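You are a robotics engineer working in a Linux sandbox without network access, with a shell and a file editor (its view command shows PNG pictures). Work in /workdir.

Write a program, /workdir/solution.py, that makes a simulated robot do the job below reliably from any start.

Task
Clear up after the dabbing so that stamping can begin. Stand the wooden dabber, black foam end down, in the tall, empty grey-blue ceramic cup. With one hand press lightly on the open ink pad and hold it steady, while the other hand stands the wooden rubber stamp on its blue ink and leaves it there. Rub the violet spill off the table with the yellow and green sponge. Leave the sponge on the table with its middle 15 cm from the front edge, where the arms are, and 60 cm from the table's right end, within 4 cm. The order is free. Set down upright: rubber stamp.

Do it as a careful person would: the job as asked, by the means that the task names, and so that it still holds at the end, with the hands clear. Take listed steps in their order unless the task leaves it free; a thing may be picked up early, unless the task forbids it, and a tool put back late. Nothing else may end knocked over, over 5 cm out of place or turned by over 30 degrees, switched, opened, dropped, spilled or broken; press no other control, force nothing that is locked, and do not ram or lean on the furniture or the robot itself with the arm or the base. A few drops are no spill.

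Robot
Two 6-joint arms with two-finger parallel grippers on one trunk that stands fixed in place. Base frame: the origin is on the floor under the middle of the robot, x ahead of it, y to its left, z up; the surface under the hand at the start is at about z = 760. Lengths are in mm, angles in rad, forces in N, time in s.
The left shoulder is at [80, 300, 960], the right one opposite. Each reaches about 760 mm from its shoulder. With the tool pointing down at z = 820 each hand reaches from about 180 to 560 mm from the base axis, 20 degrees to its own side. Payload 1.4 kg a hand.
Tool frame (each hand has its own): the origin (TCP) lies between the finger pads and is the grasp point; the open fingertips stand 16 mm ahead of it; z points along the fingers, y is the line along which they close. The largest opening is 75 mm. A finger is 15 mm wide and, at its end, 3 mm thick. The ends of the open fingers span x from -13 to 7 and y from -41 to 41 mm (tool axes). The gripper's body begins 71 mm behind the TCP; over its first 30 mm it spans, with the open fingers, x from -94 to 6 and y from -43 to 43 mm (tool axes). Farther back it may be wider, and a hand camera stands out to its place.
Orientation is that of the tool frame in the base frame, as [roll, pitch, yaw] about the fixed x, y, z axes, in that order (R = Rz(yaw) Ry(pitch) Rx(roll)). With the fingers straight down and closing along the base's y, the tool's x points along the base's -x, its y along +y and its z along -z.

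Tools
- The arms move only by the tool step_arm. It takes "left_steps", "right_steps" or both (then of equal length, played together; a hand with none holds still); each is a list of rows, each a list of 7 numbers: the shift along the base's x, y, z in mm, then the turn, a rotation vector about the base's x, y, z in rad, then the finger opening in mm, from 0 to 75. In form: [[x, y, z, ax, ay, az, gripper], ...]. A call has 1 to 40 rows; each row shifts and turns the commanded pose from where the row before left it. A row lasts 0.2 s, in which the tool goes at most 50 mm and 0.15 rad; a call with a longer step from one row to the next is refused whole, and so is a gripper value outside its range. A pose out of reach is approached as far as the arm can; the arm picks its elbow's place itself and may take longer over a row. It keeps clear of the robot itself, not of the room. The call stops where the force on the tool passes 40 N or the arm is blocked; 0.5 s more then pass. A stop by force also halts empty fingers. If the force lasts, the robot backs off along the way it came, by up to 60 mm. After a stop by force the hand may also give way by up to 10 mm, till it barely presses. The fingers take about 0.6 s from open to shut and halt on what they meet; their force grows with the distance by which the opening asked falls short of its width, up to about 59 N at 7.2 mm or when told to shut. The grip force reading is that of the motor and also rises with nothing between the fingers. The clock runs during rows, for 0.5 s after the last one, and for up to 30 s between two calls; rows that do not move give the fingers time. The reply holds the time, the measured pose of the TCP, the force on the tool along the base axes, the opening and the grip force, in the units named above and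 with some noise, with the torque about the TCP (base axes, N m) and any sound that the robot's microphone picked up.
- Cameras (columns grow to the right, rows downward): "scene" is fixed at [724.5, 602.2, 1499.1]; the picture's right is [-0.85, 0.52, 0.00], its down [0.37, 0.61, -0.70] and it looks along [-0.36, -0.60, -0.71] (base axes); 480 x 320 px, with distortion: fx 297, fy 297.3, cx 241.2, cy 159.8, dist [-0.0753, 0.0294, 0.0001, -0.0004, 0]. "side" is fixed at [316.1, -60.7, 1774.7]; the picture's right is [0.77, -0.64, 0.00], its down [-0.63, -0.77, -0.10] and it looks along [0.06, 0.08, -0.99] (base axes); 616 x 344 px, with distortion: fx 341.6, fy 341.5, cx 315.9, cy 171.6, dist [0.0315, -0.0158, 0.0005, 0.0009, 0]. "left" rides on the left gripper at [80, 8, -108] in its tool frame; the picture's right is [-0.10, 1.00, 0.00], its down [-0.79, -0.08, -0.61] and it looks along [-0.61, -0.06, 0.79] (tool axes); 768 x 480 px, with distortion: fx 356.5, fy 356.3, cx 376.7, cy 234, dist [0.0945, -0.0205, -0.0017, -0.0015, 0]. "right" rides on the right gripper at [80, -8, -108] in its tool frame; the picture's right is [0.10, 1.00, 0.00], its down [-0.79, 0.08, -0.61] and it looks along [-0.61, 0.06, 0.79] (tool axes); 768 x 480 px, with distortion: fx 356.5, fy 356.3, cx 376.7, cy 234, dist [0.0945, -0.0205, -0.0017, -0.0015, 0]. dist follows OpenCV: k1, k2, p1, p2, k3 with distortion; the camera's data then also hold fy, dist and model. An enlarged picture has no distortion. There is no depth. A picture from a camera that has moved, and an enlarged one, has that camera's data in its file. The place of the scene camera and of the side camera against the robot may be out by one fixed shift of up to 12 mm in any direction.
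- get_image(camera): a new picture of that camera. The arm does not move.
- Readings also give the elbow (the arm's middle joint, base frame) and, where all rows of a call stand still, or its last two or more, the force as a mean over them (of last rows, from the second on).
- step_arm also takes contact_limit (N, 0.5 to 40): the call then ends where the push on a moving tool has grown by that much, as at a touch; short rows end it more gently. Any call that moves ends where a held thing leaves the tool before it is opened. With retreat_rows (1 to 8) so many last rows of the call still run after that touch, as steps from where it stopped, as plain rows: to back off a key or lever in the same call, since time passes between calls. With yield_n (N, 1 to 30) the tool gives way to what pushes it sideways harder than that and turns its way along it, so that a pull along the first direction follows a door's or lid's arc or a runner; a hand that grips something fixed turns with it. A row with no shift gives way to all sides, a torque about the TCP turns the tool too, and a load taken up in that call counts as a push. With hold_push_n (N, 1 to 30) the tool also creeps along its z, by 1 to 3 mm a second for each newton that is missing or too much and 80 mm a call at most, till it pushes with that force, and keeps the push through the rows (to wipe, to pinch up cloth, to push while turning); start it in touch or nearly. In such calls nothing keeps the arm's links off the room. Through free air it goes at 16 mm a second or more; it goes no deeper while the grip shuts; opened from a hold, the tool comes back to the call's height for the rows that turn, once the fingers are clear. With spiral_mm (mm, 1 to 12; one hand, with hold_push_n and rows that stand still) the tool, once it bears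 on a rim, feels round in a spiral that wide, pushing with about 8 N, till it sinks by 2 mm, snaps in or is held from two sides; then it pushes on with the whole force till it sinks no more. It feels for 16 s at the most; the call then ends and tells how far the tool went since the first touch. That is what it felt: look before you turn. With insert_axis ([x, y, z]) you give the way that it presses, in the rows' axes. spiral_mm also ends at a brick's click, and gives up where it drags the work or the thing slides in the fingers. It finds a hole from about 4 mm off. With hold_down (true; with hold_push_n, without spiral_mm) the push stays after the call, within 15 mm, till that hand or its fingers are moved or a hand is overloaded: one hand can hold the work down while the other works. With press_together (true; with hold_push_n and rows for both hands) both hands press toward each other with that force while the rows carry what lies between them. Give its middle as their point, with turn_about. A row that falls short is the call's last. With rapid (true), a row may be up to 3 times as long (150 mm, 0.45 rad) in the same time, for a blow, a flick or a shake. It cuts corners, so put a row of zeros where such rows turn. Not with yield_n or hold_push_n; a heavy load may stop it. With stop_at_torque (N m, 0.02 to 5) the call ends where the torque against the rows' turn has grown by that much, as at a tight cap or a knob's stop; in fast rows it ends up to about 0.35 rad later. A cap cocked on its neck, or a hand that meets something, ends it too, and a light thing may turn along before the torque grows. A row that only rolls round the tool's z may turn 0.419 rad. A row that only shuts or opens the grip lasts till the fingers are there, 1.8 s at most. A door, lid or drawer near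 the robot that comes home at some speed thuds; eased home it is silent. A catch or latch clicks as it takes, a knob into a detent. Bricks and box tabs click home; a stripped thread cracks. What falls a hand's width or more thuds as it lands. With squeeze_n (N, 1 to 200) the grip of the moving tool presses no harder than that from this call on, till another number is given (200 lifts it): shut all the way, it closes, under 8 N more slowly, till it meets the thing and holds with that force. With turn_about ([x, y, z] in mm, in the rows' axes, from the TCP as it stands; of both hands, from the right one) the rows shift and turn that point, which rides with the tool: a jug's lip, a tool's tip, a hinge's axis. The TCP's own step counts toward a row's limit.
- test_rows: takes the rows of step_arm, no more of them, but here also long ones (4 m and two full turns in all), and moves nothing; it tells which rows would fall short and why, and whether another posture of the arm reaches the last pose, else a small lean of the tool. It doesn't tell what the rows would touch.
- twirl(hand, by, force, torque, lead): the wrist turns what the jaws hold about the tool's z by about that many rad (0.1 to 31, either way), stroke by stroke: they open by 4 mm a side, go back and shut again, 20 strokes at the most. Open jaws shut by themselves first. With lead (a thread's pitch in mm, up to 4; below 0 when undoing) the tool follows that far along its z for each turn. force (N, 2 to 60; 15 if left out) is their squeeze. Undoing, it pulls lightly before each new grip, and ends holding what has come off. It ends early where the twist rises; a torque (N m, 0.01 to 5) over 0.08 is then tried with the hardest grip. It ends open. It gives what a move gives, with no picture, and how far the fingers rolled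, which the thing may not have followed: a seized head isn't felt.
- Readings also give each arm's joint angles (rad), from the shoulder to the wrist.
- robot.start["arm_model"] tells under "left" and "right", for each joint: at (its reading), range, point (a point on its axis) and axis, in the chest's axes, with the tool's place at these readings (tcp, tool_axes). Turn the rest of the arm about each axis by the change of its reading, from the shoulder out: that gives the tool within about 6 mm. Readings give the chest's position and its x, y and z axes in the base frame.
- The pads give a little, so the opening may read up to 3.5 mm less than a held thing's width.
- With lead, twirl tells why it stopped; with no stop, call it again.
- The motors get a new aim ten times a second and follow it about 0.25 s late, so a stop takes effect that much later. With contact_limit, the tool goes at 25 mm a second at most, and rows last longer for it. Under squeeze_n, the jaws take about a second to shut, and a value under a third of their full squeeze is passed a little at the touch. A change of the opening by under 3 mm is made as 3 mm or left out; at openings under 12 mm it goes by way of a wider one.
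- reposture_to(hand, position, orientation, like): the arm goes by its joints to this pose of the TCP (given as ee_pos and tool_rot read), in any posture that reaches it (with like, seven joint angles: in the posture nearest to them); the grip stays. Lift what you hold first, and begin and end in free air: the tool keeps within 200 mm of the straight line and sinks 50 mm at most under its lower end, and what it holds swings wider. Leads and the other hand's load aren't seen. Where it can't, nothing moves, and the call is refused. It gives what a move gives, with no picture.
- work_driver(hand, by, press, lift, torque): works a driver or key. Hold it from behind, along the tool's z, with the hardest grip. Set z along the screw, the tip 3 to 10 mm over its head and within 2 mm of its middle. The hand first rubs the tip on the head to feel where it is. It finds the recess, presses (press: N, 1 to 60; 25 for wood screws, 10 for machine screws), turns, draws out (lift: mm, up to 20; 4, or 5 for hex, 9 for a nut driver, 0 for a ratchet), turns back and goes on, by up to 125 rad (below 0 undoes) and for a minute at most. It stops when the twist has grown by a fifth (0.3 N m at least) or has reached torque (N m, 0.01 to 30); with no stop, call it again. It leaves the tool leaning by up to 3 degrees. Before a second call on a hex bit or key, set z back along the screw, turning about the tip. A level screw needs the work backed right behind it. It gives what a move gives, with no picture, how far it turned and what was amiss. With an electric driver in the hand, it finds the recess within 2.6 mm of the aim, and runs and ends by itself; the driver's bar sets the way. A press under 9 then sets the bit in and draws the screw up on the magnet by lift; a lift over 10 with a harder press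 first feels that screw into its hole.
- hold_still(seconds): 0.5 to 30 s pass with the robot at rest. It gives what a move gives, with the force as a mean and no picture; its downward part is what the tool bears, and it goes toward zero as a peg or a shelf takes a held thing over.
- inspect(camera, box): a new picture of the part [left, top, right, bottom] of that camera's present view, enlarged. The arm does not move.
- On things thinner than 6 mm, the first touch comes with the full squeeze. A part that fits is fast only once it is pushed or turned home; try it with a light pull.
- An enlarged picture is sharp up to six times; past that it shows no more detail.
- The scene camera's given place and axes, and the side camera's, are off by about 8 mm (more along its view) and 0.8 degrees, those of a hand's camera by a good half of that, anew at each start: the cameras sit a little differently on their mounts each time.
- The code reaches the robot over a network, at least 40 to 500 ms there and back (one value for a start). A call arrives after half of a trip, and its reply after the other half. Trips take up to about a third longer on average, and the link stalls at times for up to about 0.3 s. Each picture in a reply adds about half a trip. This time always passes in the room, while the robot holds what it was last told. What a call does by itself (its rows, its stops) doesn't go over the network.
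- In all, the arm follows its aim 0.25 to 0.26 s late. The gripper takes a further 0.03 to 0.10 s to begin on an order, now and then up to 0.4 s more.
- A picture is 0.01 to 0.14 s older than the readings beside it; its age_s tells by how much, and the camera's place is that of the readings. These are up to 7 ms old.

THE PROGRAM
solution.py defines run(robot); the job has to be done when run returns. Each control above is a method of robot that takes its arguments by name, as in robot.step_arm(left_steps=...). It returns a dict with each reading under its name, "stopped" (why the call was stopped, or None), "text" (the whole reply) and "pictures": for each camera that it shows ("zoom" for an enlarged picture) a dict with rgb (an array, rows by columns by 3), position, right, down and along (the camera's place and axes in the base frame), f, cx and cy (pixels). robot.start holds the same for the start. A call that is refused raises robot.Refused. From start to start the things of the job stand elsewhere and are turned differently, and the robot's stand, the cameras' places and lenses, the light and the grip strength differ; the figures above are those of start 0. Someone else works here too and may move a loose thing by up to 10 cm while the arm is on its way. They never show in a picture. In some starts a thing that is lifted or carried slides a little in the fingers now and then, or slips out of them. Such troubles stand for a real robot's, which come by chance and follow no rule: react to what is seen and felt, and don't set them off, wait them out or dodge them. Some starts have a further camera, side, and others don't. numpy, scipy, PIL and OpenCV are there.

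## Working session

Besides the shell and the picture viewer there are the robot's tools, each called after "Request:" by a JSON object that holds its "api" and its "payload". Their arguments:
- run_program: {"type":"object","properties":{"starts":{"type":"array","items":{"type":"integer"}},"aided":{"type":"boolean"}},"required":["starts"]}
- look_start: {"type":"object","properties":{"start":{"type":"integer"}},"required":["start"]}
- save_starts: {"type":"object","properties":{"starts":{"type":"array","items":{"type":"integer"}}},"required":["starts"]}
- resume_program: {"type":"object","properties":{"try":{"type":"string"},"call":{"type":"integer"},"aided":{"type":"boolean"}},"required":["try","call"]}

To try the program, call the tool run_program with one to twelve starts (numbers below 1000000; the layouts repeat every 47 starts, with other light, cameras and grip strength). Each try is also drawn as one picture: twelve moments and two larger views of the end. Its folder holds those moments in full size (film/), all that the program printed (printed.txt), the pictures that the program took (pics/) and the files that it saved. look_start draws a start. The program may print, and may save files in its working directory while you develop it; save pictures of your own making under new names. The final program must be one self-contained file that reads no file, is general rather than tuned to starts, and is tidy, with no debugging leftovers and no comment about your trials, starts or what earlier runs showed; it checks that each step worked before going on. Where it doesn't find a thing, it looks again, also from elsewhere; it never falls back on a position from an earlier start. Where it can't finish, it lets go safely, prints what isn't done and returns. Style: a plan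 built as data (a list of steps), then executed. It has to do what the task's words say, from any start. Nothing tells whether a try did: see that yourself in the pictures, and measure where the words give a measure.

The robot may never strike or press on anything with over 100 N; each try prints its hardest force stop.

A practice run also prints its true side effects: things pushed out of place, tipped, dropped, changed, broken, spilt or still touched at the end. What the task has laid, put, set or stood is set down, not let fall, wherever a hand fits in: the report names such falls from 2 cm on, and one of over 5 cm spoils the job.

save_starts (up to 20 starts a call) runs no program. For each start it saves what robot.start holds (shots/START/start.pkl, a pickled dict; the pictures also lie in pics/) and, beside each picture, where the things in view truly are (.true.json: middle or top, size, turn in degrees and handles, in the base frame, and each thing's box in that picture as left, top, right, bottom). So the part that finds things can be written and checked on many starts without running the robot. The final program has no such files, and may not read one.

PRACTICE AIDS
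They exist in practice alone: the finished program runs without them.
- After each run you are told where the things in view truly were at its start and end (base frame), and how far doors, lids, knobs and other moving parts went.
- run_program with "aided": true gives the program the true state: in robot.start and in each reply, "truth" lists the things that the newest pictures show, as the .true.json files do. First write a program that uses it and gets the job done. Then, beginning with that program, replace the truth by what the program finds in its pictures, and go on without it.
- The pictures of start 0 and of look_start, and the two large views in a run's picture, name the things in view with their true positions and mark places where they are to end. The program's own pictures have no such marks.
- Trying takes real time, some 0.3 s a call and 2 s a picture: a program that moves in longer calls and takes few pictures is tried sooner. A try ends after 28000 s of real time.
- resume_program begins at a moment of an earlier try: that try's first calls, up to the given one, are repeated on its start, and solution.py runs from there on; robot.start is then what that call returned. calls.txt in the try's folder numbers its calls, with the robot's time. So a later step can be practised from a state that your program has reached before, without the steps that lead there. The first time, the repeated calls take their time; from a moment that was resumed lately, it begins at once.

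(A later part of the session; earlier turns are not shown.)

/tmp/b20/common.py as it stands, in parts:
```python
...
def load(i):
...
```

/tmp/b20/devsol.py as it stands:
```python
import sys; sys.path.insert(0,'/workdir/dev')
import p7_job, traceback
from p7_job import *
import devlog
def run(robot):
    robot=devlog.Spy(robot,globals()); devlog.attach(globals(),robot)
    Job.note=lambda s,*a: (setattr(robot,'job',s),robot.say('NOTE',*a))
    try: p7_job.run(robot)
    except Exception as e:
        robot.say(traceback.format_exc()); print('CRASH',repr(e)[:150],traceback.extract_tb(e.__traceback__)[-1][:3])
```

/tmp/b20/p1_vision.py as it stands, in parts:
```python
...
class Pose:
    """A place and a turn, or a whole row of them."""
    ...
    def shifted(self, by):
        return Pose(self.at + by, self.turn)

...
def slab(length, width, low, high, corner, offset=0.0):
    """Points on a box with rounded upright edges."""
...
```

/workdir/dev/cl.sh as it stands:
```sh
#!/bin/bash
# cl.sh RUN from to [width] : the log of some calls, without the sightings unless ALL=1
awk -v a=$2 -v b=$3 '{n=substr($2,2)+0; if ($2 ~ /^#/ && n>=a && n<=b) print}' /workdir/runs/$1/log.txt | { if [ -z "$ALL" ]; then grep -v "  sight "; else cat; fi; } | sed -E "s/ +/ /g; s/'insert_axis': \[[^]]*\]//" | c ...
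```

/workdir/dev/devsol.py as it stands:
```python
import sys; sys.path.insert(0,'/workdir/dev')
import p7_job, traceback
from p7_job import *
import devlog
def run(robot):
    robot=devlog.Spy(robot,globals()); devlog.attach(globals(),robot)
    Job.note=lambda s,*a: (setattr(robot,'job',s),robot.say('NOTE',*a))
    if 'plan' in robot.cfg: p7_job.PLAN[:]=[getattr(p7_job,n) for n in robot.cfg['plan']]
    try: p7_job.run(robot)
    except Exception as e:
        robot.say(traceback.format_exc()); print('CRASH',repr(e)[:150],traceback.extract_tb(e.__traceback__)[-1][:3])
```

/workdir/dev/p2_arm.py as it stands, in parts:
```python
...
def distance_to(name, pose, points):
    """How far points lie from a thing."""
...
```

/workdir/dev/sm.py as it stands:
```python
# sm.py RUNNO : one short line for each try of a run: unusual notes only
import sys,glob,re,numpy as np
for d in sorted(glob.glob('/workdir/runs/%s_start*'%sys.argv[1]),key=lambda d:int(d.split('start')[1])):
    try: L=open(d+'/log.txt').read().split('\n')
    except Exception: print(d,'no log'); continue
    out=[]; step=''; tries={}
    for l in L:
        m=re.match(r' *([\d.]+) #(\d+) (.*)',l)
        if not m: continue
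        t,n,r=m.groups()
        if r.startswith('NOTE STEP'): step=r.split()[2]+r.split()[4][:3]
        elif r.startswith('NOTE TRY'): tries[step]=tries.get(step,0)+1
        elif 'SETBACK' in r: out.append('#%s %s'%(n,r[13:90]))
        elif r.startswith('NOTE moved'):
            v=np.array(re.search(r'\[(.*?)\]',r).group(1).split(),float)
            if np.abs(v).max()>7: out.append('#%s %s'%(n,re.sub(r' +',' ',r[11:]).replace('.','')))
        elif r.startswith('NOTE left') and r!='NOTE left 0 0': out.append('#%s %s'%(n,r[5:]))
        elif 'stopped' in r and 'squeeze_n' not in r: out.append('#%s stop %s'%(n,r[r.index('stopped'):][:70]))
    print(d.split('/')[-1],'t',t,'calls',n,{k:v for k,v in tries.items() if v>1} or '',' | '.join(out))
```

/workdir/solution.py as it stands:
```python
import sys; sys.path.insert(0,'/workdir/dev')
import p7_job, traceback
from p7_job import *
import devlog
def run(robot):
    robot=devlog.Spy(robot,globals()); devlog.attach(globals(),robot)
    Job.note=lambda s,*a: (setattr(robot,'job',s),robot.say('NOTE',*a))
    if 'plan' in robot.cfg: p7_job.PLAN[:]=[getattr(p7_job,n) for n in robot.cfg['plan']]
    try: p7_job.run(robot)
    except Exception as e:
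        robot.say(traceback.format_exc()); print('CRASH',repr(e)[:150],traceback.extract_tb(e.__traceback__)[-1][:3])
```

Request:
{"api": "run_program", "payload": {"starts": [118,119,120,121,122], "aided": true}}

```text
start 118: the program ran to its end; ended at 361 s after 227 calls; force stops 0; side effects: sponge was dropped, not set down; picture: runs/025_start118/film.png
truly, at the start (base frame, mm): varnish dabber middle [440.0, 173.0, 810.0], turned 179.0 degrees; brush pot middle [561.0, -53.0, 807.0], turned 156.0 degrees; rubber stamp middle [610.0, 324.0, 799.0], turned 52.0 degrees; ink pad middle [677.0, 98.0, 768.0], turned 138.0 degrees; ink pad top [701.0, 125.0, 774.0], turned 138.0 degrees; sponge middle [459.0, -186.0, 776.0]; craft table top [738.0, -50.0, 760.0], turned -90.0 degrees; yellow wide brush middle [710.0, 409.0, 765.0], turned 3.0 degrees; paint rag middle [687.0, -466.0, 761.0], its own corners [[606.0, -399.0, 761.0], [625.0, -546.0, 763.0], [767.0, -531.0, 767.0], [754.0, -386.0, 762.0]], 100% lying open; turntable plate middle [750.0, 280.0, 801.0], turned to -0.0 degrees (shut 0.0, open 360.0); painting turntable middle [750.0, 280.0, 776.0], turned -90.0 degrees; paint palette middle [744.0, -247.0, 765.0], turned -89.0 degrees; old silver disc middle [690.0, 530.0, 761.0], turned -78.0 degrees; yellow wide brush bristles middle [803.0, 414.0, 766.0], turned to 0.3 degrees (shut 0.0, open 65.0); rinse jar middle [820.0, -415.0, 805.0], turned -90.0 degrees
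truly, at the end (base frame, mm): varnish dabber middle [562.0, -48.0, 816.0], turned -179.0 degrees; brush pot middle [559.0, -52.0, 807.0], turned 157.0 degrees; rubber stamp middle [708.0, 132.0, 813.0], turned -42.0 degrees; ink pad middle [679.0, 99.0, 768.0], turned 138.0 degrees; ink pad top [703.0, 126.0, 774.0], turned 138.0 degrees; sponge middle [492.0, -249.0, 776.0]; craft table top [738.0, -50.0, 760.0], turned -90.0 degrees
truly, parts that move: turntable plate turns from 0 (shut) to 360 (open) degrees: -0 at the start, -0 to -0 on the way, -0 at the end; yellow wide brush bristles turns from 0 (shut) to 65 (open) degrees: 0.3 at the start, 0.3 to 0.3 on the way, 0.3 at the end; brown flat brush bristles turns from 0 (shut) to 65 (open) degrees: 0.2 at the start, 0.2 to 0.2 on the way, 0.2 at the end; red liner brush bristles turns from 0 (shut) to 65 (open) degrees: 0.8 at the start, 0.8 to 0.8 on the way, 0.8 at the end
stand the dabber in the cup: the dabber slipped out of the fingers
stand the stamp on the held pad: the stamp slipped out of the fingers
rub the spill off: the sponge slipped out of the fingers

start 119: the program ran to its end; ended at 535 s after 356 calls; force stops 0; side effects: none; picture: runs/025_start119/film.png
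truly, at the start (base frame, mm): varnish dabber middle [508.0, 78.0, 810.0], turned -71.0 degrees; brush pot middle [685.0, -49.0, 807.0], turned -65.0 degrees; rubber stamp middle [470.0, 190.0, 799.0], turned 55.0 degrees; ink pad middle [610.0, 225.0, 768.0], turned -99.0 degrees; ink pad top [574.0, 231.0, 774.0], turned -99.0 degrees; sponge middle [556.0, -210.0, 776.0]; craft table top [788.0, -50.0, 760.0], turned -90.0 degrees; paint rag middle [737.0, -466.0, 761.0], its own corners [[656.0, -399.0, 761.0], [675.0, -546.0, 763.0], [817.0, -531.0, 767.0], [804.0, -386.0, 762.0]], 100% lying open; yellow wide brush middle [760.0, 409.0, 765.0], turned 3.0 degrees; turntable plate middle [800.0, 280.0, 801.0], turned to -0.0 degrees (shut 0.0, open 360.0); paint palette middle [794.0, -247.0, 765.0], turned -89.0 degrees; painting turntable middle [800.0, 280.0, 776.0], turned -90.0 degrees; old silver disc middle [740.0, 530.0, 761.0], turned -78.0 degrees
truly, at the end (base frame, mm): varnish dabber middle [698.0, -42.0, 816.0], turned -43.0 degrees; brush pot middle [686.0, -48.0, 807.0], turned -65.0 degrees; rubber stamp middle [576.0, 231.0, 813.0], turned -100.0 degrees; ink pad middle [610.0, 225.0, 768.0], turned -99.0 degrees; ink pad top [574.0, 231.0, 774.0], turned -99.0 degrees; sponge middle [544.0, -250.0, 776.0]; craft table top [788.0, -50.0, 760.0], turned -90.0 degrees
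truly, parts that move: turntable plate turns from 0 (shut) to 360 (open) degrees: -0 at the start, -0 to -0 on the way, -0 at the end; brown flat brush bristles turns from 0 (shut) to 65 (open) degrees: 0.2 at the start, 0.2 to 0.2 on the way, 0.2 at the end; yellow wide brush bristles turns from 0 (shut) to 65 (open) degrees: 0.3 at the start, 0.3 to 0.3 on the way, 0.3 at the end
stand the dabber in the cup: the dabber slipped out of the fingers
stand the stamp on the held pad: the stamp slipped out of the fingers
rub the spill off: the sponge slipped out of the fingers

start 120: the program ran to its end; ended at 387 s after 255 calls; force stops 0; side effects: sponge was dropped, not set down; picture: runs/025_start120/film.png
truly, at the start (base frame, mm): varnish dabber middle [387.0, 148.0, 810.0], turned 89.0 degrees; brush pot middle [656.0, -23.0, 807.0], turned -49.0 degrees; rubber stamp middle [462.0, 370.0, 799.0], turned 23.0 degrees; ink pad middle [560.0, 182.0, 768.0], turned 173.0 degrees; ink pad top [565.0, 218.0, 774.0], turned 173.0 degrees; sponge middle [460.0, -257.0, 776.0]; craft table top [738.0, -50.0, 760.0], turned -90.0 degrees; yellow wide brush middle [710.0, 409.0, 765.0], turned 3.0 degrees; paint rag middle [687.0, -466.0, 761.0], its own corners [[606.0, -399.0, 761.0], [625.0, -546.0, 763.0], [767.0, -531.0, 767.0], [754.0, -386.0, 762.0]], 100% lying open; turntable plate middle [750.0, 280.0, 801.0], turned to -0.0 degrees (shut 0.0, open 360.0); paint palette middle [744.0, -247.0, 765.0], turned -89.0 degrees; painting turntable middle [750.0, 280.0, 776.0], turned -90.0 degrees; old silver disc middle [690.0, 530.0, 761.0], turned -78.0 degrees; yellow wide brush bristles middle [803.0, 414.0, 766.0], turned to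 0.3 degrees (shut 0.0, open 65.0); rinse jar middle [820.0, -415.0, 805.0], turned -90.0 degrees
truly, at the end (base frame, mm): varnish dabber middle [667.0, -14.0, 816.0], turned 159.0 degrees; brush pot middle [657.0, -20.0, 807.0], turned -49.0 degrees; rubber stamp middle [566.0, 221.0, 813.0], turned -8.0 degrees; ink pad middle [562.0, 184.0, 768.0], turned 173.0 degrees; ink pad top [567.0, 220.0, 774.0], turned 173.0 degrees; sponge middle [477.0, -257.0, 776.0]; craft table top [738.0, -50.0, 760.0], turned -90.0 degrees
truly, parts that move: turntable plate turns from 0 (shut) to 360 (open) degrees: -0 at the start, -0 to -0 on the way, -0 at the end; yellow wide brush bristles turns from 0 (shut) to 65 (open) degrees: 0.3 at the start, 0.3 to 0.3 on the way, 0.3 at the end; brown flat brush bristles turns from 0 (shut) to 65 (open) degrees: 0.2 at the start, 0.2 to 0.2 on the way, 0.2 at the end; red liner brush bristles turns from 0 (shut) to 65 (open) degrees: 0.8 at the start, 0.8 to 0.8 on the way, 0.8 at the end
stand the dabber in the cup: the dabber slipped out of the fingers
stand the stamp on the held pad: the stamp slipped out of the fingers
rub the spill off: the sponge slipped out of the fingers

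start 121: the program ran to its end; ended at 489 s after 278 calls; force stops 0; side effects: ink pad was pushed out of place; picture: runs/025_start121/film.png
truly, at the start (base frame, mm): varnish dabber middle [422.0, 251.0, 810.0], turned -128.0 degrees; brush pot middle [626.0, -92.0, 807.0], turned -6.0 degrees; rubber stamp middle [579.0, 226.0, 799.0], turned -101.0 degrees; ink pad middle [498.0, 101.0, 768.0], turned 72.0 degrees; ink pad top [533.0, 90.0, 774.0], turned 72.0 degrees; sponge middle [440.0, -193.0, 776.0]; craft table top [688.0, -50.0, 760.0], turned -90.0 degrees; yellow wide brush middle [660.0, 409.0, 765.0], turned 3.0 degrees; turntable plate middle [700.0, 280.0, 801.0], turned to -0.0 degrees (shut 0.0, open 360.0); paint rag middle [637.0, -466.0, 761.0], its own corners [[556.0, -399.0, 761.0], [575.0, -546.0, 763.0], [717.0, -531.0, 767.0], [704.0, -386.0, 762.0]], 100% lying open; paint palette middle [694.0, -247.0, 765.0], turned -89.0 degrees; painting turntable middle [700.0, 280.0, 776.0], turned -90.0 degrees; old silver disc middle [640.0, 530.0, 761.0], turned -78.0 degrees; yellow wide brush bristles middle [753.0, 414.0, 766.0], turned to 0.3 degrees (shut 0.0, open 65.0); rinse jar middle [770.0, -415.0, 805.0], turned -90.0 degrees; half-painted disc middle [746.0, -69.0, 761.0], turned 12.0 degrees
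truly, at the end (base frame, mm): varnish dabber middle [638.0, -76.0, 816.0], turned -161.0 degrees; brush pot middle [629.0, -88.0, 807.0], turned -7.0 degrees; rubber stamp middle [551.0, 18.0, 813.0], turned 50.0 degrees; ink pad middle [524.0, 38.0, 768.0], turned 50.0 degrees; ink pad top [552.0, 15.0, 774.0], turned 50.0 degrees; sponge middle [441.0, -254.0, 776.0]; craft table top [688.0, -50.0, 760.0], turned -90.0 degrees; paint rag middle [637.0, -466.0, 761.0], its own corners [[556.0, -399.0, 761.0], [575.0, -546.0, 763.0], [717.0, -531.0, 767.0], [704.0, -386.0, 762.0]], 100% lying open
truly, parts that move: turntable plate turns from 0 (shut) to 360 (open) degrees: -0 at the start, -0 to -0 on the way, -0 at the end; yellow wide brush bristles turns from 0 (shut) to 65 (open) degrees: 0.3 at the start, 0.3 to 0.3 on the way, 0.3 at the end; brown flat brush bristles turns from 0 (shut) to 65 (open) degrees: 0.2 at the start, 0.2 to 0.2 on the way, 0.2 at the end; red liner brush bristles turns from 0 (shut) to 65 (open) degrees: 0.8 at the start, 0.8 to 0.8 on the way, 0.8 at the end
stand the stamp on the held pad: the pad cannot be held while the stamp is stood on it

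start 122: the program ran to its end; ended at 563 s after 348 calls; force stops 0; side effects: none; picture: runs/025_start122/film.png
truly, at the start (base frame, mm): varnish dabber middle [469.0, 172.0, 810.0], turned -59.0 degrees; brush pot middle [669.0, 63.0, 807.0], turned -93.0 degrees; rubber stamp middle [407.0, 318.0, 799.0], turned 120.0 degrees; ink pad middle [642.0, 187.0, 768.0], turned 80.0 degrees; ink pad top [678.0, 181.0, 774.0], turned 80.0 degrees; sponge middle [519.0, -115.0, 776.0]; craft table top [738.0, 0.0, 760.0], turned -90.0 degrees; paint rag middle [687.0, -416.0, 761.0], its own corners [[606.0, -349.0, 761.0], [625.0, -496.0, 763.0], [767.0, -481.0, 767.0], [754.0, -336.0, 762.0]], 100% lying open; turntable plate middle [750.0, 330.0, 801.0], turned to -0.0 degrees (shut 0.0, open 360.0); yellow wide brush middle [710.0, 459.0, 765.0], turned 3.0 degrees; painting turntable middle [750.0, 330.0, 776.0], turned -90.0 degrees; paint palette middle [744.0, -197.0, 765.0], turned -89.0 degrees; old silver disc middle [690.0, 580.0, 761.0], turned -78.0 degrees; rinse jar middle [820.0, -365.0, 805.0], turned -90.0 degrees
truly, at the end (base frame, mm): varnish dabber middle [676.0, 58.0, 816.0], turned 85.0 degrees; brush pot middle [669.0, 62.0, 807.0], turned -93.0 degrees; rubber stamp middle [648.0, 162.0, 813.0], turned -97.0 degrees; ink pad middle [612.0, 164.0, 768.0], turned 83.0 degrees; ink pad top [648.0, 160.0, 774.0], turned 83.0 degrees; sponge middle [488.0, -202.0, 776.0]; craft table top [738.0, 0.0, 760.0], turned -90.0 degrees
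truly, parts that move: turntable plate turns from 0 (shut) to 360 (open) degrees: -0 at the start, -0 to -0 on the way, -0 at the end; brown flat brush bristles turns from 0 (shut) to 65 (open) degrees: 0.2 at the start, 0.2 to 0.2 on the way, 0.2 at the end; yellow wide brush bristles turns from 0 (shut) to 65 (open) degrees: 0.3 at the start, 0.3 to 0.3 on the way, 0.3 at the end; red liner brush bristles turns from 0 (shut) to 65 (open) degrees: 0.8 at the start, 0.8 to 0.8 on the way, 0.8 at the end
stand the dabber in the cup: the dabber slipped out of the fingers
stand the stamp on the held pad: the stamp slipped out of the fingers
stand the stamp on the held pad: the stamp cannot be brought to its place as it is held
rub the spill off: the sponge slipped out of the fingers
```

```bash
cd /workdir/dev; python3 sm.py 025 | sed 's/varnish //g; s/rubber //g; s/out of the fingers//g; s/ tilt None//g' | cut -c1-1300
```

```text
025_start118 t 361.1 calls 227 {'standdab': 2, 'standsta': 2} #22 (forced drop of the dabber) | #26 the dabber slipped  | #67 (forced drop of the stamp) | #71 the stamp slipped  | #183 (forced drop of the sponge) | #187 the sponge slipped 
025_start119 t 534.7 calls 356 {'standdab': 2, 'standsta': 2, 'rubspi': 2} #30 (forced drop of the dabber) | #34 the dabber slipped  | #79 (forced drop of the stamp) | #83 the stamp slipped  | #196 (forced drop of the sponge) | #197 stop stopped in row 8 (right hand): the held thing left the tool; the comma | #268 the sponge slipped  | #269 sponge [ 0 -23 6] to [ 501 -137 782] | #281 left 0 22
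025_start120 t 387.4 calls 255 {'standdab': 2, 'standsta': 2} #26 (forced drop of the dabber) | #30 the dabber slipped  | #114 (forced drop of the stamp) | #118 the stamp slipped  | #232 (forced drop of the sponge) | #236 the sponge slipped 
025_start121 t 489.0 calls 278 {'standsta': 3} #25 (forced drop of the dabber) | #61 ink pad [ 13 -70 0] to [511 31 768] tilt 0 | #62 ink pad [ 4 -22 0] to [515 9 768] tilt 0 | #64 the pad cannot be held while the stamp is stood on it | #69 (forced drop of the stamp) | #178 ink pad [ 0 11 0] to [519 26 768] tilt 0
025_start122 t 563.3 calls 348 {'standdab': 2, 'standsta': 3, 'rubspi': 2} #24 (forced drop of the dabber) | #28 the dabber slipped  | #107 (forced drop of the stamp) | #111 the stamp slipped  | #112 ink pad [-19 -15 0] to [626 174 768] tilt 0 | #174 the stamp cannot be brought to its place as it is held | #175 ink pad [-17 -11 0] to [610 163 768] tilt 0 | #259 (forced drop of the sponge) | #263 the sponge slipped  | #342 left 0 14
```

```bash
cd /workdir/dev; for s in 118 119 120 121 122; do echo "== $s"; grep -A14 "forced drop" ../runs/025_start$s/log.txt | grep -E "forced|sight .* (dabber|stamp|sponge) " | grep -v " NO " | awk '/forced/{printf "\n%s %s:", $2,$9; n=0; next} n++<1{$1="";$3=""; printf "%s",$0}' | cut -c1-150; echo; done; ./cl.sh 025_start121 55 64 180; ./cl.sh 025_start122 106 113;  ./cl.sh 025_start122 170 176
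```

```text
== 118

#22 dabber): #30  scene dabber OK [0.98, 1.0, 0.28] [ 2.6 1.1 -2.4] err [ 6.1 -2.5 -0. ] tilt 0
#67 stamp): #75  scene stamp OK [0.94, 1.0, 2.07] [ 1.3 1.1 -6.6] err [2.3 1.3 2. ] tilt 0
#183 sponge):

== 119

#30 dabber): #38  scene dabber OK [0.97, 1.0, 0.42] [ 4.3 -1.2 2.6] err [-4.9 4.6 0. ] tilt 0
#79 stamp):
#196 sponge):

== 120

#26 dabber): #35  scene stamp OK [0.93, 1.0, 1.1] [ 2.6 -0.5 5. ] err [-3. -1.5 2. ] tilt 0
#114 stamp): #122  scene stamp OK [0.99, 1.0, 1.39] [ -6.1 -0.1 -13.4] err [-1.2 -2.1 2. ] tilt 0
#232 sponge): #239  scene stamp OK [0.62, 1.0, 2.89] [ -7.3 -5.7 -14.5] err [ 0. -7.1 2. ] tilt 0

== 121

#25 dabber): #29  right stamp OK [0.94, 0.8, 3.22] [ 4.7 -8.5 -5.8] err [-3.6 6.5 2. ] tilt 0
#69 stamp): #76  scene stamp OK [0.78, 1.0, 5.79] [ 4. -1. -1.7] err [-3.6 2.8 0. ] tilt 89

== 122

#24 dabber): #31  scene dabber OK [0.8, 1.0, 0.11] [-1.2 1.9 -2.4] err [-6.4 -3.5 -0.5] tilt 96
#107 stamp):
#259 sponge): #266  scene stamp OK [0.8, 0.78, 3.2] [ -7.2 7.2 -12.9] err [-3.1 -0.8 2. ] tilt 0

 79.3 #55 l 5 [0. 0. 0.] -> [575.6 225.8 814.6] F [4.4 0.2 1.9] w 29.2 28.4 {'squeeze_n': 35} 
 80.8 #56 l 4 [ 0.2 -0. 40. ] -> [572.8 226.9 839.7] F [ 9.8 -1.3 -2.6] w 29.2 28.0 
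 82.0 #57 l 2 [ 3. -1.1 14.9] -> [576.9 225.4 856.8] F [ 6.1 1.1 -0.8] w 29.2 28.2 
 82.0 #58 look 12 left None 0.00 cam [-1. 1.6 -0.2] [ 0.8 0.1 -0.5 0.7 -1.6 2.9] load 0.81 at [19.5 -0.7 55.3] axis [-38.6 2.3 -92.2] err [-0.7 1.4 0.6]
 82.0 #58 NOTE press right 2.1793080805379597 0.7238099199596348 [-0.8 49.1 14.9]
 87.3 #59 r 18 [ 189.8 402.5 -113.4] -> [447.4 72.8 849.5] F [1.1 1.1 0.9] w 0.0 13.1 
 87.3 #60 look 13 right pad 0.62 cam [ 1.3 -1.3 -0. ] [-0.2 0.8 -0.8 1.3 -0.3 -1.5] 
 88.8 #61 NOTE moved ink pad [ 13. -70. 0.] to [511. 31. 768.] tilt 0
 88.8 #61 r 2 [ -0.7 48.5 -40.4] -> [448.8 122.4 809.2] F [-5.8 -9.8 1.2] w 0.0 12.8 
 88.8 #62 NOTE moved ink pad [ 4. -22. 0.] to [515. 9. 768.] tilt 0
 88.8 #62 look 14 right None 0.00 cam [ 1.1 -1.1 -0. ] [-0.2 0.8 -0.8 1.3 -0.3 -1.5] 
 88.8 #64 NOTE press right -9.0 False False
 88.8 #64 NOTE SETBACK the pad cannot be held while the stamp is stood on it
 143.7 #106 r 3 [ 7.4 0.4 -19. ] -> [601.5 153.9 791.6] F [-0.9 0.2 0.6] w 0.0 34.8 
 149.3 #107 NOTE moved ink pad [3. 2. 0.] to [645. 189. 768.] tilt 0
 149.3 #107 r 25 [0. 0. 0.] -> [601.9 154. 779.9] F [3.8 3.1 3.5] w 0.0 34.4 {'hold_push_n': 3.0, , 'hold_down': True} 
 149.3 #107 NOTE pressed [5.6 4. 0.2]
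 149.3 #107 NOTE hold -25.6229269778903 32.15715816942202 4.772766752416146 [3.8, 3.1, 3.5]
 149.3 #107 NOTE SETBACK (forced drop of the stamp)
 154.2 #108 l 21 [ 96.1 -121.1 59.8] -> [504.1 200.9 923.4] F [-5.4 0.9 -1.2] w 0.0 24.8 _force: 35.3
 155.7 #109 l 1 [0 0 0] -> [504.2 200.9 923.5] F [-5.6 1.3 -1.5] w 0.0 25.1 {'seconds': 0.8} 
 155.7 #109 r 1 [0 0 0] -> [601.4 153.6 779.2] F [2.7 2.6 4.7] w 0.0 34.7 {'seconds': 0.8} 
 157.1 #110 l 1 [0 0 0] -> [504.3 200.8 923.6] F [-5.2 2. -2.1] w 0.0 25.0 {'seconds': 0.8} 
 157.1 #110 r 1 [0 0 0] -> [601.4 153.6 779.2] F [1.8 2.6 5.3] w 0.0 34.7 {'seconds': 0.8} 
 158.5 #111 l 1 [0 0 0] -> [504.3 200.7 923.6] F [-4.4 1.5 -0.5] w 0.0 24.3 {'seconds': 0.8} 
 158.5 #111 r 1 [0 0 0] -> [601.4 153.6 779.2] F [1.7 1.6 5.5] w 0.0 35.1 {'seconds': 0.8} 
 158.5 #111 NOTE SETBACK the stamp slipped out of the fingers
 159.9 #112 NOTE moved ink pad [-19. -15. 0.] to [626. 174. 768.] tilt 0
 159.9 #112 r 4 [-0. -0. 50.] -> [585.2 139.8 782.3] F [ 2.2 3.2 -0.5] w 0.0 34.7 
 161.5 #113 r 5 [16.2 13.8 46.9] -> [583.3 138.1 785.6] F [ 1.2 2.6 -3.1] w 0.0 35.4 
 259.8 #170 r 2 [3.5 3. 7.6] -> [581.1 140.2 791.7] F [-8. -5.3 2.4] w 0.0 35.3 
 265.4 #171 r 25 [0. 0. 0.] -> [578.3 138.1 780.9] F [-0.3 -0.4 5.9] w 0.0 35.1 {'hold_push_n': 3.0, , 'hold_down': True} 
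 265.4 #171 NOTE pressed [ 3. 2.2 -0.4]
 265.4 #171 NOTE hold -28.38720668755792 34.74644207138704 3.1892667073409484 [-0.3, -0.4, 5.9]
 274.1 #172 l 40 [ 26.2 -163.3 81.9] -> [488.8 267.6 905.6] F [ 5.7 0.1 -0.7] w 30.0 34.7 
 275.8 #173 l 5 [ 12.3 -23.6 14.8] -> [500.4 244.7 919.6] F [-0.9 0.7 -3. ] w 30.0 34.4 
 275.8 #174 look 38 left pad 0.80 cam [-0. 1.7 -0.4] [-0. 0. -0.2 1.4 0.1 0.5] load 0.92 at [56.2 0.4 17.5] axis [-98.5 -0.7 -17.3] err [-4.6 0.2 -0.5]
 275.8 #174 NOTE SETBACK the stamp cannot be brought to its place as it is held
 277.5 #175 NOTE moved ink pad [-17. -11. 0.] to [610. 163. 768.] tilt 0
 277.5 #175 r 4 [-0.1 -0.1 49.9] -> [562.8 126.4 783.6] F [ 3. 3.1 -2.1] w 0.0 34.6 
 278.9 #176 r 4 [15.3 11.1 46. ] -> [566.5 126.8 798.3] F [-1. -0.2 -3.2] w 0.0 35.2 
```

```bash
cd /workdir/dev; grep -E "moved ink|NOTE (press|hold|pressed|stamp|SETBACK|TRY)" ../runs/025_start121/log.txt | sed -E 's/ +/ /g' | cut -c1-120 | tail -22; python3 - <<'E'
import glob,json
for f in sorted(glob.glob('/workdir/runs/025_start121/pics/*true.json'))[:0]: print(f)
E
ls ../runs/025_start121 ../runs/025_start121/pics | grep -v look | head -12; cat ../runs/025_start121/printed.txt | cut -c1-300 | tail -5
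```

```text
 197.2 #124 NOTE hold 7.657541831425561 46.47668728877028 4.67467276862385 [0.0, -0.7, 5.6]
 206.7 #131 NOTE hold 8.240433825551577 47.140569349502584 3.967403090342259 [-0.3, -0.7, 7.4]
 236.2 #143 NOTE stamp [1. 2.7 0. ] 1.694926292461676
 236.2 #143 NOTE TRY
 249.3 #149 NOTE TRY
 300.3 #177 NOTE moved ink pad [1. 5. 0.] to [519. 15. 768.] tilt 0
 301.8 #178 NOTE moved ink pad [ 0. 11. 0.] to [519. 26. 768.] tilt 0
 312.2 #184 NOTE moved ink pad [0. 3. 0.] to [519. 29. 768.] tilt 0
 313.3 #185 NOTE moved ink pad [1. 2. 0.] to [520. 31. 768.] tilt 0
 327.5 #194 NOTE moved ink pad [0. 2. 0.] to [520. 34. 768.] tilt 0
 328.8 #195 NOTE moved ink pad [1. 5. 0.] to [521. 39. 768.] tilt 0
 389.3 #229 NOTE stamp [18.6 9.5 0. ] -20.547110607289
 389.3 #229 NOTE TRY
 393.7 #230 NOTE press left 2.074690443629305 0.6931700985999747 [ 7.7 46. 14.9]
 393.7 #230 NOTE press right 1.6768956271400093 0.5745037452216302 [ 0.6 62.1 13.9]
 412.6 #243 NOTE press left 2.1539186931005565 0.7238099199596348 [-2.7 48.8 14.9]
 424.1 #247 NOTE press left 2.184886147343793 0.7712900823194282 [ 4.6 57.4 16.6]
 441.4 #253 NOTE moved ink pad [ 2. -2. 0.] to [523. 37. 768.] tilt 0
 441.4 #253 NOTE pressed [ 5.4 -2.2 2.2]
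 441.4 #253 NOTE hold 1.9327718452711906 43.042136322495026 4.982051789972729 [1.2, -0.8, 5.5]
 458.2 #265 NOTE hold 1.405033267020599 42.9815725314362 4.113120764554537 [-1.1, 0.6, 8.0]
 485.2 #277 NOTE stamp [2.1 1.1 0. ] -2.459821410159885
../runs/025_start121:
calls.txt
film
film.png
log.txt
pics
printed.txt
solution.py
stains.png

../runs/025_start121/pics:
000_left.json
stand the stamp on the held pad: the pad cannot be held while the stamp is stood on it
```

View /workdir/runs/025_start121/film.png

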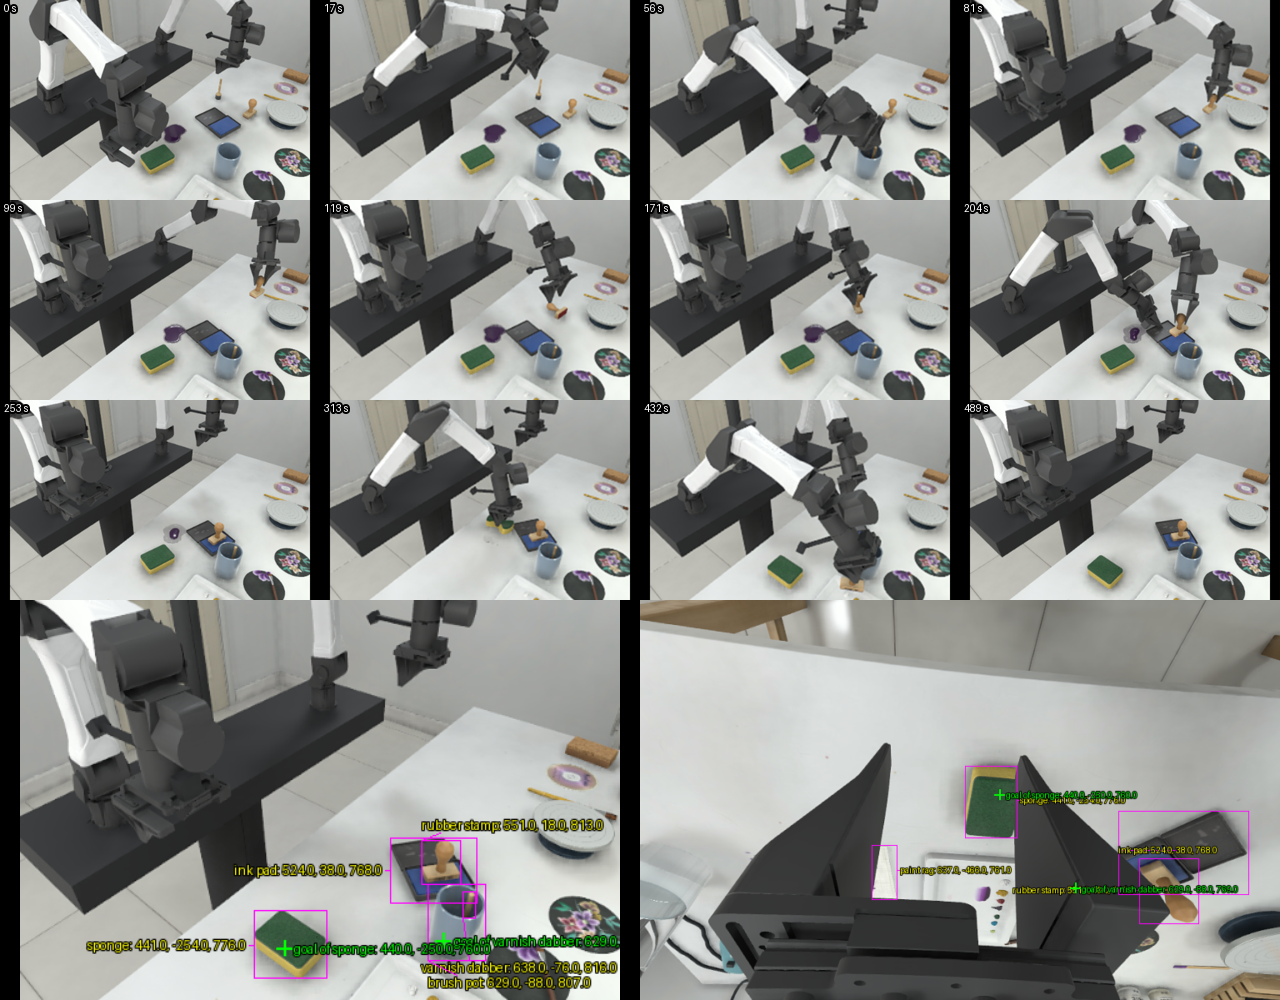

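```bash
cd /workdir; printf 'def run(robot):\n    robot.hold_still(seconds=2)\n' > solution.py; sed -n '60,66p' runs/025_start121/calls.txt | cut -c1-120
```

```text
60 87.5 s get_image
61 88.8 s step_arm
62 89.1 s get_image
63 90.2 s get_image
64 90.6 s inspect
65 92.8 s step_arm
66 94.4 s step_arm
```

Request:
{"api": "resume_program", "payload": {"try": "025_start121", "call": 64}}

```text
start 121: the program ran to its end; ended at 94 s after 1 calls; force stops 0; side effects: stamp is still touched; picture: runs/026_start121/film.png
truly, at the start (base frame, mm): varnish dabber middle [422.0, 251.0, 810.0], turned -128.0 degrees; brush pot middle [626.0, -92.0, 807.0], turned -6.0 degrees; rubber stamp middle [579.0, 226.0, 799.0], turned -101.0 degrees; ink pad middle [498.0, 101.0, 768.0], turned 72.0 degrees; ink pad top [533.0, 90.0, 774.0], turned 72.0 degrees; sponge middle [440.0, -193.0, 776.0]; craft table top [688.0, -50.0, 760.0], turned -90.0 degrees; yellow wide brush middle [660.0, 409.0, 765.0], turned 3.0 degrees; turntable plate middle [700.0, 280.0, 801.0], turned to -0.0 degrees (shut 0.0, open 360.0); paint rag middle [637.0, -466.0, 761.0], its own corners [[556.0, -399.0, 761.0], [575.0, -546.0, 763.0], [717.0, -531.0, 767.0], [704.0, -386.0, 762.0]], 100% lying open; paint palette middle [694.0, -247.0, 765.0], turned -89.0 degrees; painting turntable middle [700.0, 280.0, 776.0], turned -90.0 degrees; old silver disc middle [640.0, 530.0, 761.0], turned -78.0 degrees; yellow wide brush bristles middle [753.0, 414.0, 766.0], turned to 0.3 degrees (shut 0.0, open 65.0); rinse jar middle [770.0, -415.0, 805.0], turned -90.0 degrees; half-painted disc middle [746.0, -69.0, 761.0], turned 12.0 degrees
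truly, at the end (base frame, mm): varnish dabber middle [638.0, -76.0, 816.0], turned -161.0 degrees; brush pot middle [629.0, -88.0, 807.0], turned -7.0 degrees; rubber stamp middle [580.0, 225.0, 841.0], turned -101.0 degrees; ink pad middle [515.0, 9.0, 768.0], turned 72.0 degrees; ink pad top [549.0, -2.0, 774.0], turned 72.0 degrees; sponge middle [440.0, -193.0, 776.0]; craft table top [688.0, -50.0, 760.0], turned -90.0 degrees; turntable plate middle [700.0, 280.0, 801.0], turned to -0.0 degrees (shut 0.0, open 360.0); painting turntable middle [700.0, 280.0, 776.0], turned -90.0 degrees; yellow wide brush middle [660.0, 409.0, 765.0], turned 3.0 degrees; yellow wide brush bristles middle [753.0, 414.0, 766.0], turned to 0.3 degrees (shut 0.0, open 65.0); bouquet disc middle [790.0, 85.0, 761.0], turned -90.0 degrees; brown flat brush bristles middle [745.0, -18.0, 766.0], turned to 0.2 degrees (shut 0.0, open 65.0); stirring stick middle [870.0, 285.0, 761.0], turned -82.0 degrees; old silver disc middle [640.0, 530.0, 761.0], turned -78.0 degrees; half-painted disc middle [746.0, -69.0, 761.0], turned 12.0 degrees
truly, parts that move: turntable plate turns from 0 (shut) to 360 (open) degrees: -0 at the start, -0 to -0 on the way, -0 at the end; yellow wide brush bristles turns from 0 (shut) to 65 (open) degrees: 0.3 at the start, 0.3 to 0.3 on the way, 0.3 at the end; brown flat brush bristles turns from 0 (shut) to 65 (open) degrees: 0.2 at the start, 0.2 to 0.2 on the way, 0.2 at the end
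```

```bash
cd /workdir/dev; cp devsol.py ../solution.py; python3 - <<'E'
import pickle,numpy as np
from p7_job import *
np.set_printoptions(linewidth=220,suppress=True,precision=0)
LAY=pickle.load(open('lay.pkl','rb'))
D={n:[] for n in SHAPES}; G={n:[] for n in SHAPES}
for k in range(47):
    L=LAY[k]; goal=Pose(*L['corner'])([150,600,8])
    for n,p in L['things'].items(): D[n].append(distance_to(n,Pose(*p),L['blot']+5*UP).min()); G[n].append(distance_to(n,Pose(*p),goal[None])[0])
for n in D: print(n,np.sort(D[n])[::3],'| goal',np.sort(G[n])[:6])
L=LAY[27]; print(L['blot'].min(0),L['blot'].max(0)); p=Pose(*L['things']['pad']).shifted([17,-92,0]); print(distance_to('pad',p,L['blot']+5*UP).min(), p(slab(110,144,0,0,1))[::6,:2].T)
E
./cl.sh 025_start121 160 196 100 | cut -d' ' -f3-14 | grep -v look
```

```text
dabber [ 25.  39.  55.  68.  77.  83.  95. 115. 130. 148. 161. 166. 184. 190. 224. 247.] | goal [263. 264. 265. 266. 285. 285.]
stamp [ 45. 168. 181. 216. 240. 249. 259. 271. 290. 302. 315. 323. 337. 340. 346. 358.] | goal [361. 383. 412. 413. 417. 423.]
cup [ 32.  38.  41.  45.  58.  76.  80.  88.  94.  99. 116. 125. 132. 142. 157. 160.] | goal [ 94. 129. 129. 139. 140. 141.]
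pad [ 31.  65.  78.  84.  92.  94.  97. 107. 118. 129. 131. 145. 147. 152. 172. 191.] | goal [243. 245. 251. 261. 268. 271.]
sponge [ 29.  34.  43.  52.  71.  78.  84.  91. 106. 111. 118. 128. 130. 138. 149. 171.] | goal [-8. -8. -8. -8. -7. -2.]
[ 360. -101.  760.] [435.  -5. 760.]
4.303239277017724 [[464. 463. 430. 430. 566. 600. 600.]
 [ 83.  83. -20. -21. -65.  38.  39.]]
#160 r 3 [ 1.2 1.2 -20.3] -> [ 441.5 -198.8 826.5]
#161 r 1 [-5.6 -0.8 -3.5] -> [ 436.3 -199.2 821.5] F
#163 r 5 [ 1.5 5.7 -37.5] -> [ 437.1 -193.9 785.4]
#164 r 5 [0. 0. 0.] -> [ 437.2 -194.2 784.5] F
#165 r 4 [-0. -0. 39.8] -> [ 431.5 -194.4 813.8] F
#166 NOTE rub [1. 1. 1. 1. 1. 1. 1. 1. 1.
#167 r 23 [-52.5 145.8 10.7] -> [382.9 -45.1 838. ] F
#168 r 1 [ -3.9 -3.5 -13.5] -> [378.5 -49. 823.1] F
#169 r 4 [ 8.7 6.9 -26.4] -> [383.7 -45.8 793. ]
#170 r 1 [3.5 3.7 3.7] -> [387.7 -42.4 795.7] F [-6.2
#171 r 30 [0. 0. 0.] -> [386. -43.6 784.2] F [2.1
#172 r 3 [-8.5 19.4 0. ] -> [382. -37.6 784.3] F
#173 r 2 [-3.9 11.5 0. ] -> [377.9 -30.4 784.1] F
#174 r 5 [ 20. -30.1 0. ] -> [384. -38.2 783.7]
#175 r 3 [ 11.9 -19. 0. ] -> [391.4 -48.4 783.8]
#176 r 2 [ 5.6 -10.4 0. ] -> [399.4 -58.9 783.9]
#177 NOTE moved rubber stamp [0. 3. 0.] to [549. 5. 813.]
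#177 NOTE moved ink pad [1. 5. 0.] to [519. 15. 768.]
#177 r 8 [-22.6 59.7 0. ] -> [389.6 -32.2 784. ]
#178 NOTE moved rubber stamp [-3. 7. 0.] to [546. 12. 813.]
#178 NOTE moved ink pad [ 0. 11. 0.] to [519. 26.
#178 r 4 [-11. 28.3 0. ] -> [379.5 -3.7 784.2] F
#179 r 9 [ 20.8 -75.7 0. ] -> [394.9 -45.5 784.9]
#180 r 4 [ 4.8 -29.1 0. ] -> [402.9 -74.3 784.3]
#181 r 2 [14. -5.6 0. ] -> [410. -86.5 784.6] F
#182 r 5 [-13.8 36.3 0. ] -> [404.8 -74.1 783.9] F
#183 r 3 [-7.3 20.4 0. ] -> [397.4 -56.3 784.1] F
#184 NOTE moved ink pad [0. 3. 0.] to [519. 29. 768.]
#184 r 7 [-4.3 56.8 0. ] -> [389.3 -3.9 784.2] F
#185 NOTE moved rubber stamp [-1. 2. 0.] to [546. 15. 813.]
#185 NOTE moved ink pad [1. 2. 0.] to [520. 31. 768.]
#185 r 2 [-12.7 5.2 0. ] -> [385.3 2.9 784.5] F
#186 r 2 [-14.3 -0.2 0. ] -> [376.1 10.1 784.2] F
#187 r 6 [ -5.3 -53.5 0. ] -> [366.7 -14.4 786.1]
#188 r 3 [ 3.4 -24.9 0. ] -> [365.8 -37.7 785.3]
#189 r 6 [ 18.2 -42.2 0. ] -> [379.4 -80.7 784.1]
#190 r 3 [21.2 0.6 0. ] -> [388.7 -89.3 783.8] F
#191 r 2 [10.2 7.9 0. ] -> [391.3 -87.8 782.9] F
#192 r 2 [8.1 6.7 0. ] -> [394.1 -86.3 783. ]
#193 r 3 [23. 6.4 0. ] -> [417.4 -80.8 783.3] F
#194 NOTE moved rubber stamp [0. 2. 0.] to [546. 17. 813.]
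#194 NOTE moved ink pad [0. 2. 0.] to [520. 34. 768.]
#194 r 10 [-24. 81.3 0. ] -> [417.3 -14.2 784.7] F
#195 NOTE moved rubber stamp [0. 3. 0.] to [546. 20. 813.]
#195 NOTE moved ink pad [1. 5. 0.] to [521. 39. 768.]
#195 r 3 [-20.6 12.9 0. ] -> [408.3 -0.4 784.2] F
#196 r 2 [-13.1 1.1 0. ] -> [397.6 7.2 784.6] F
```

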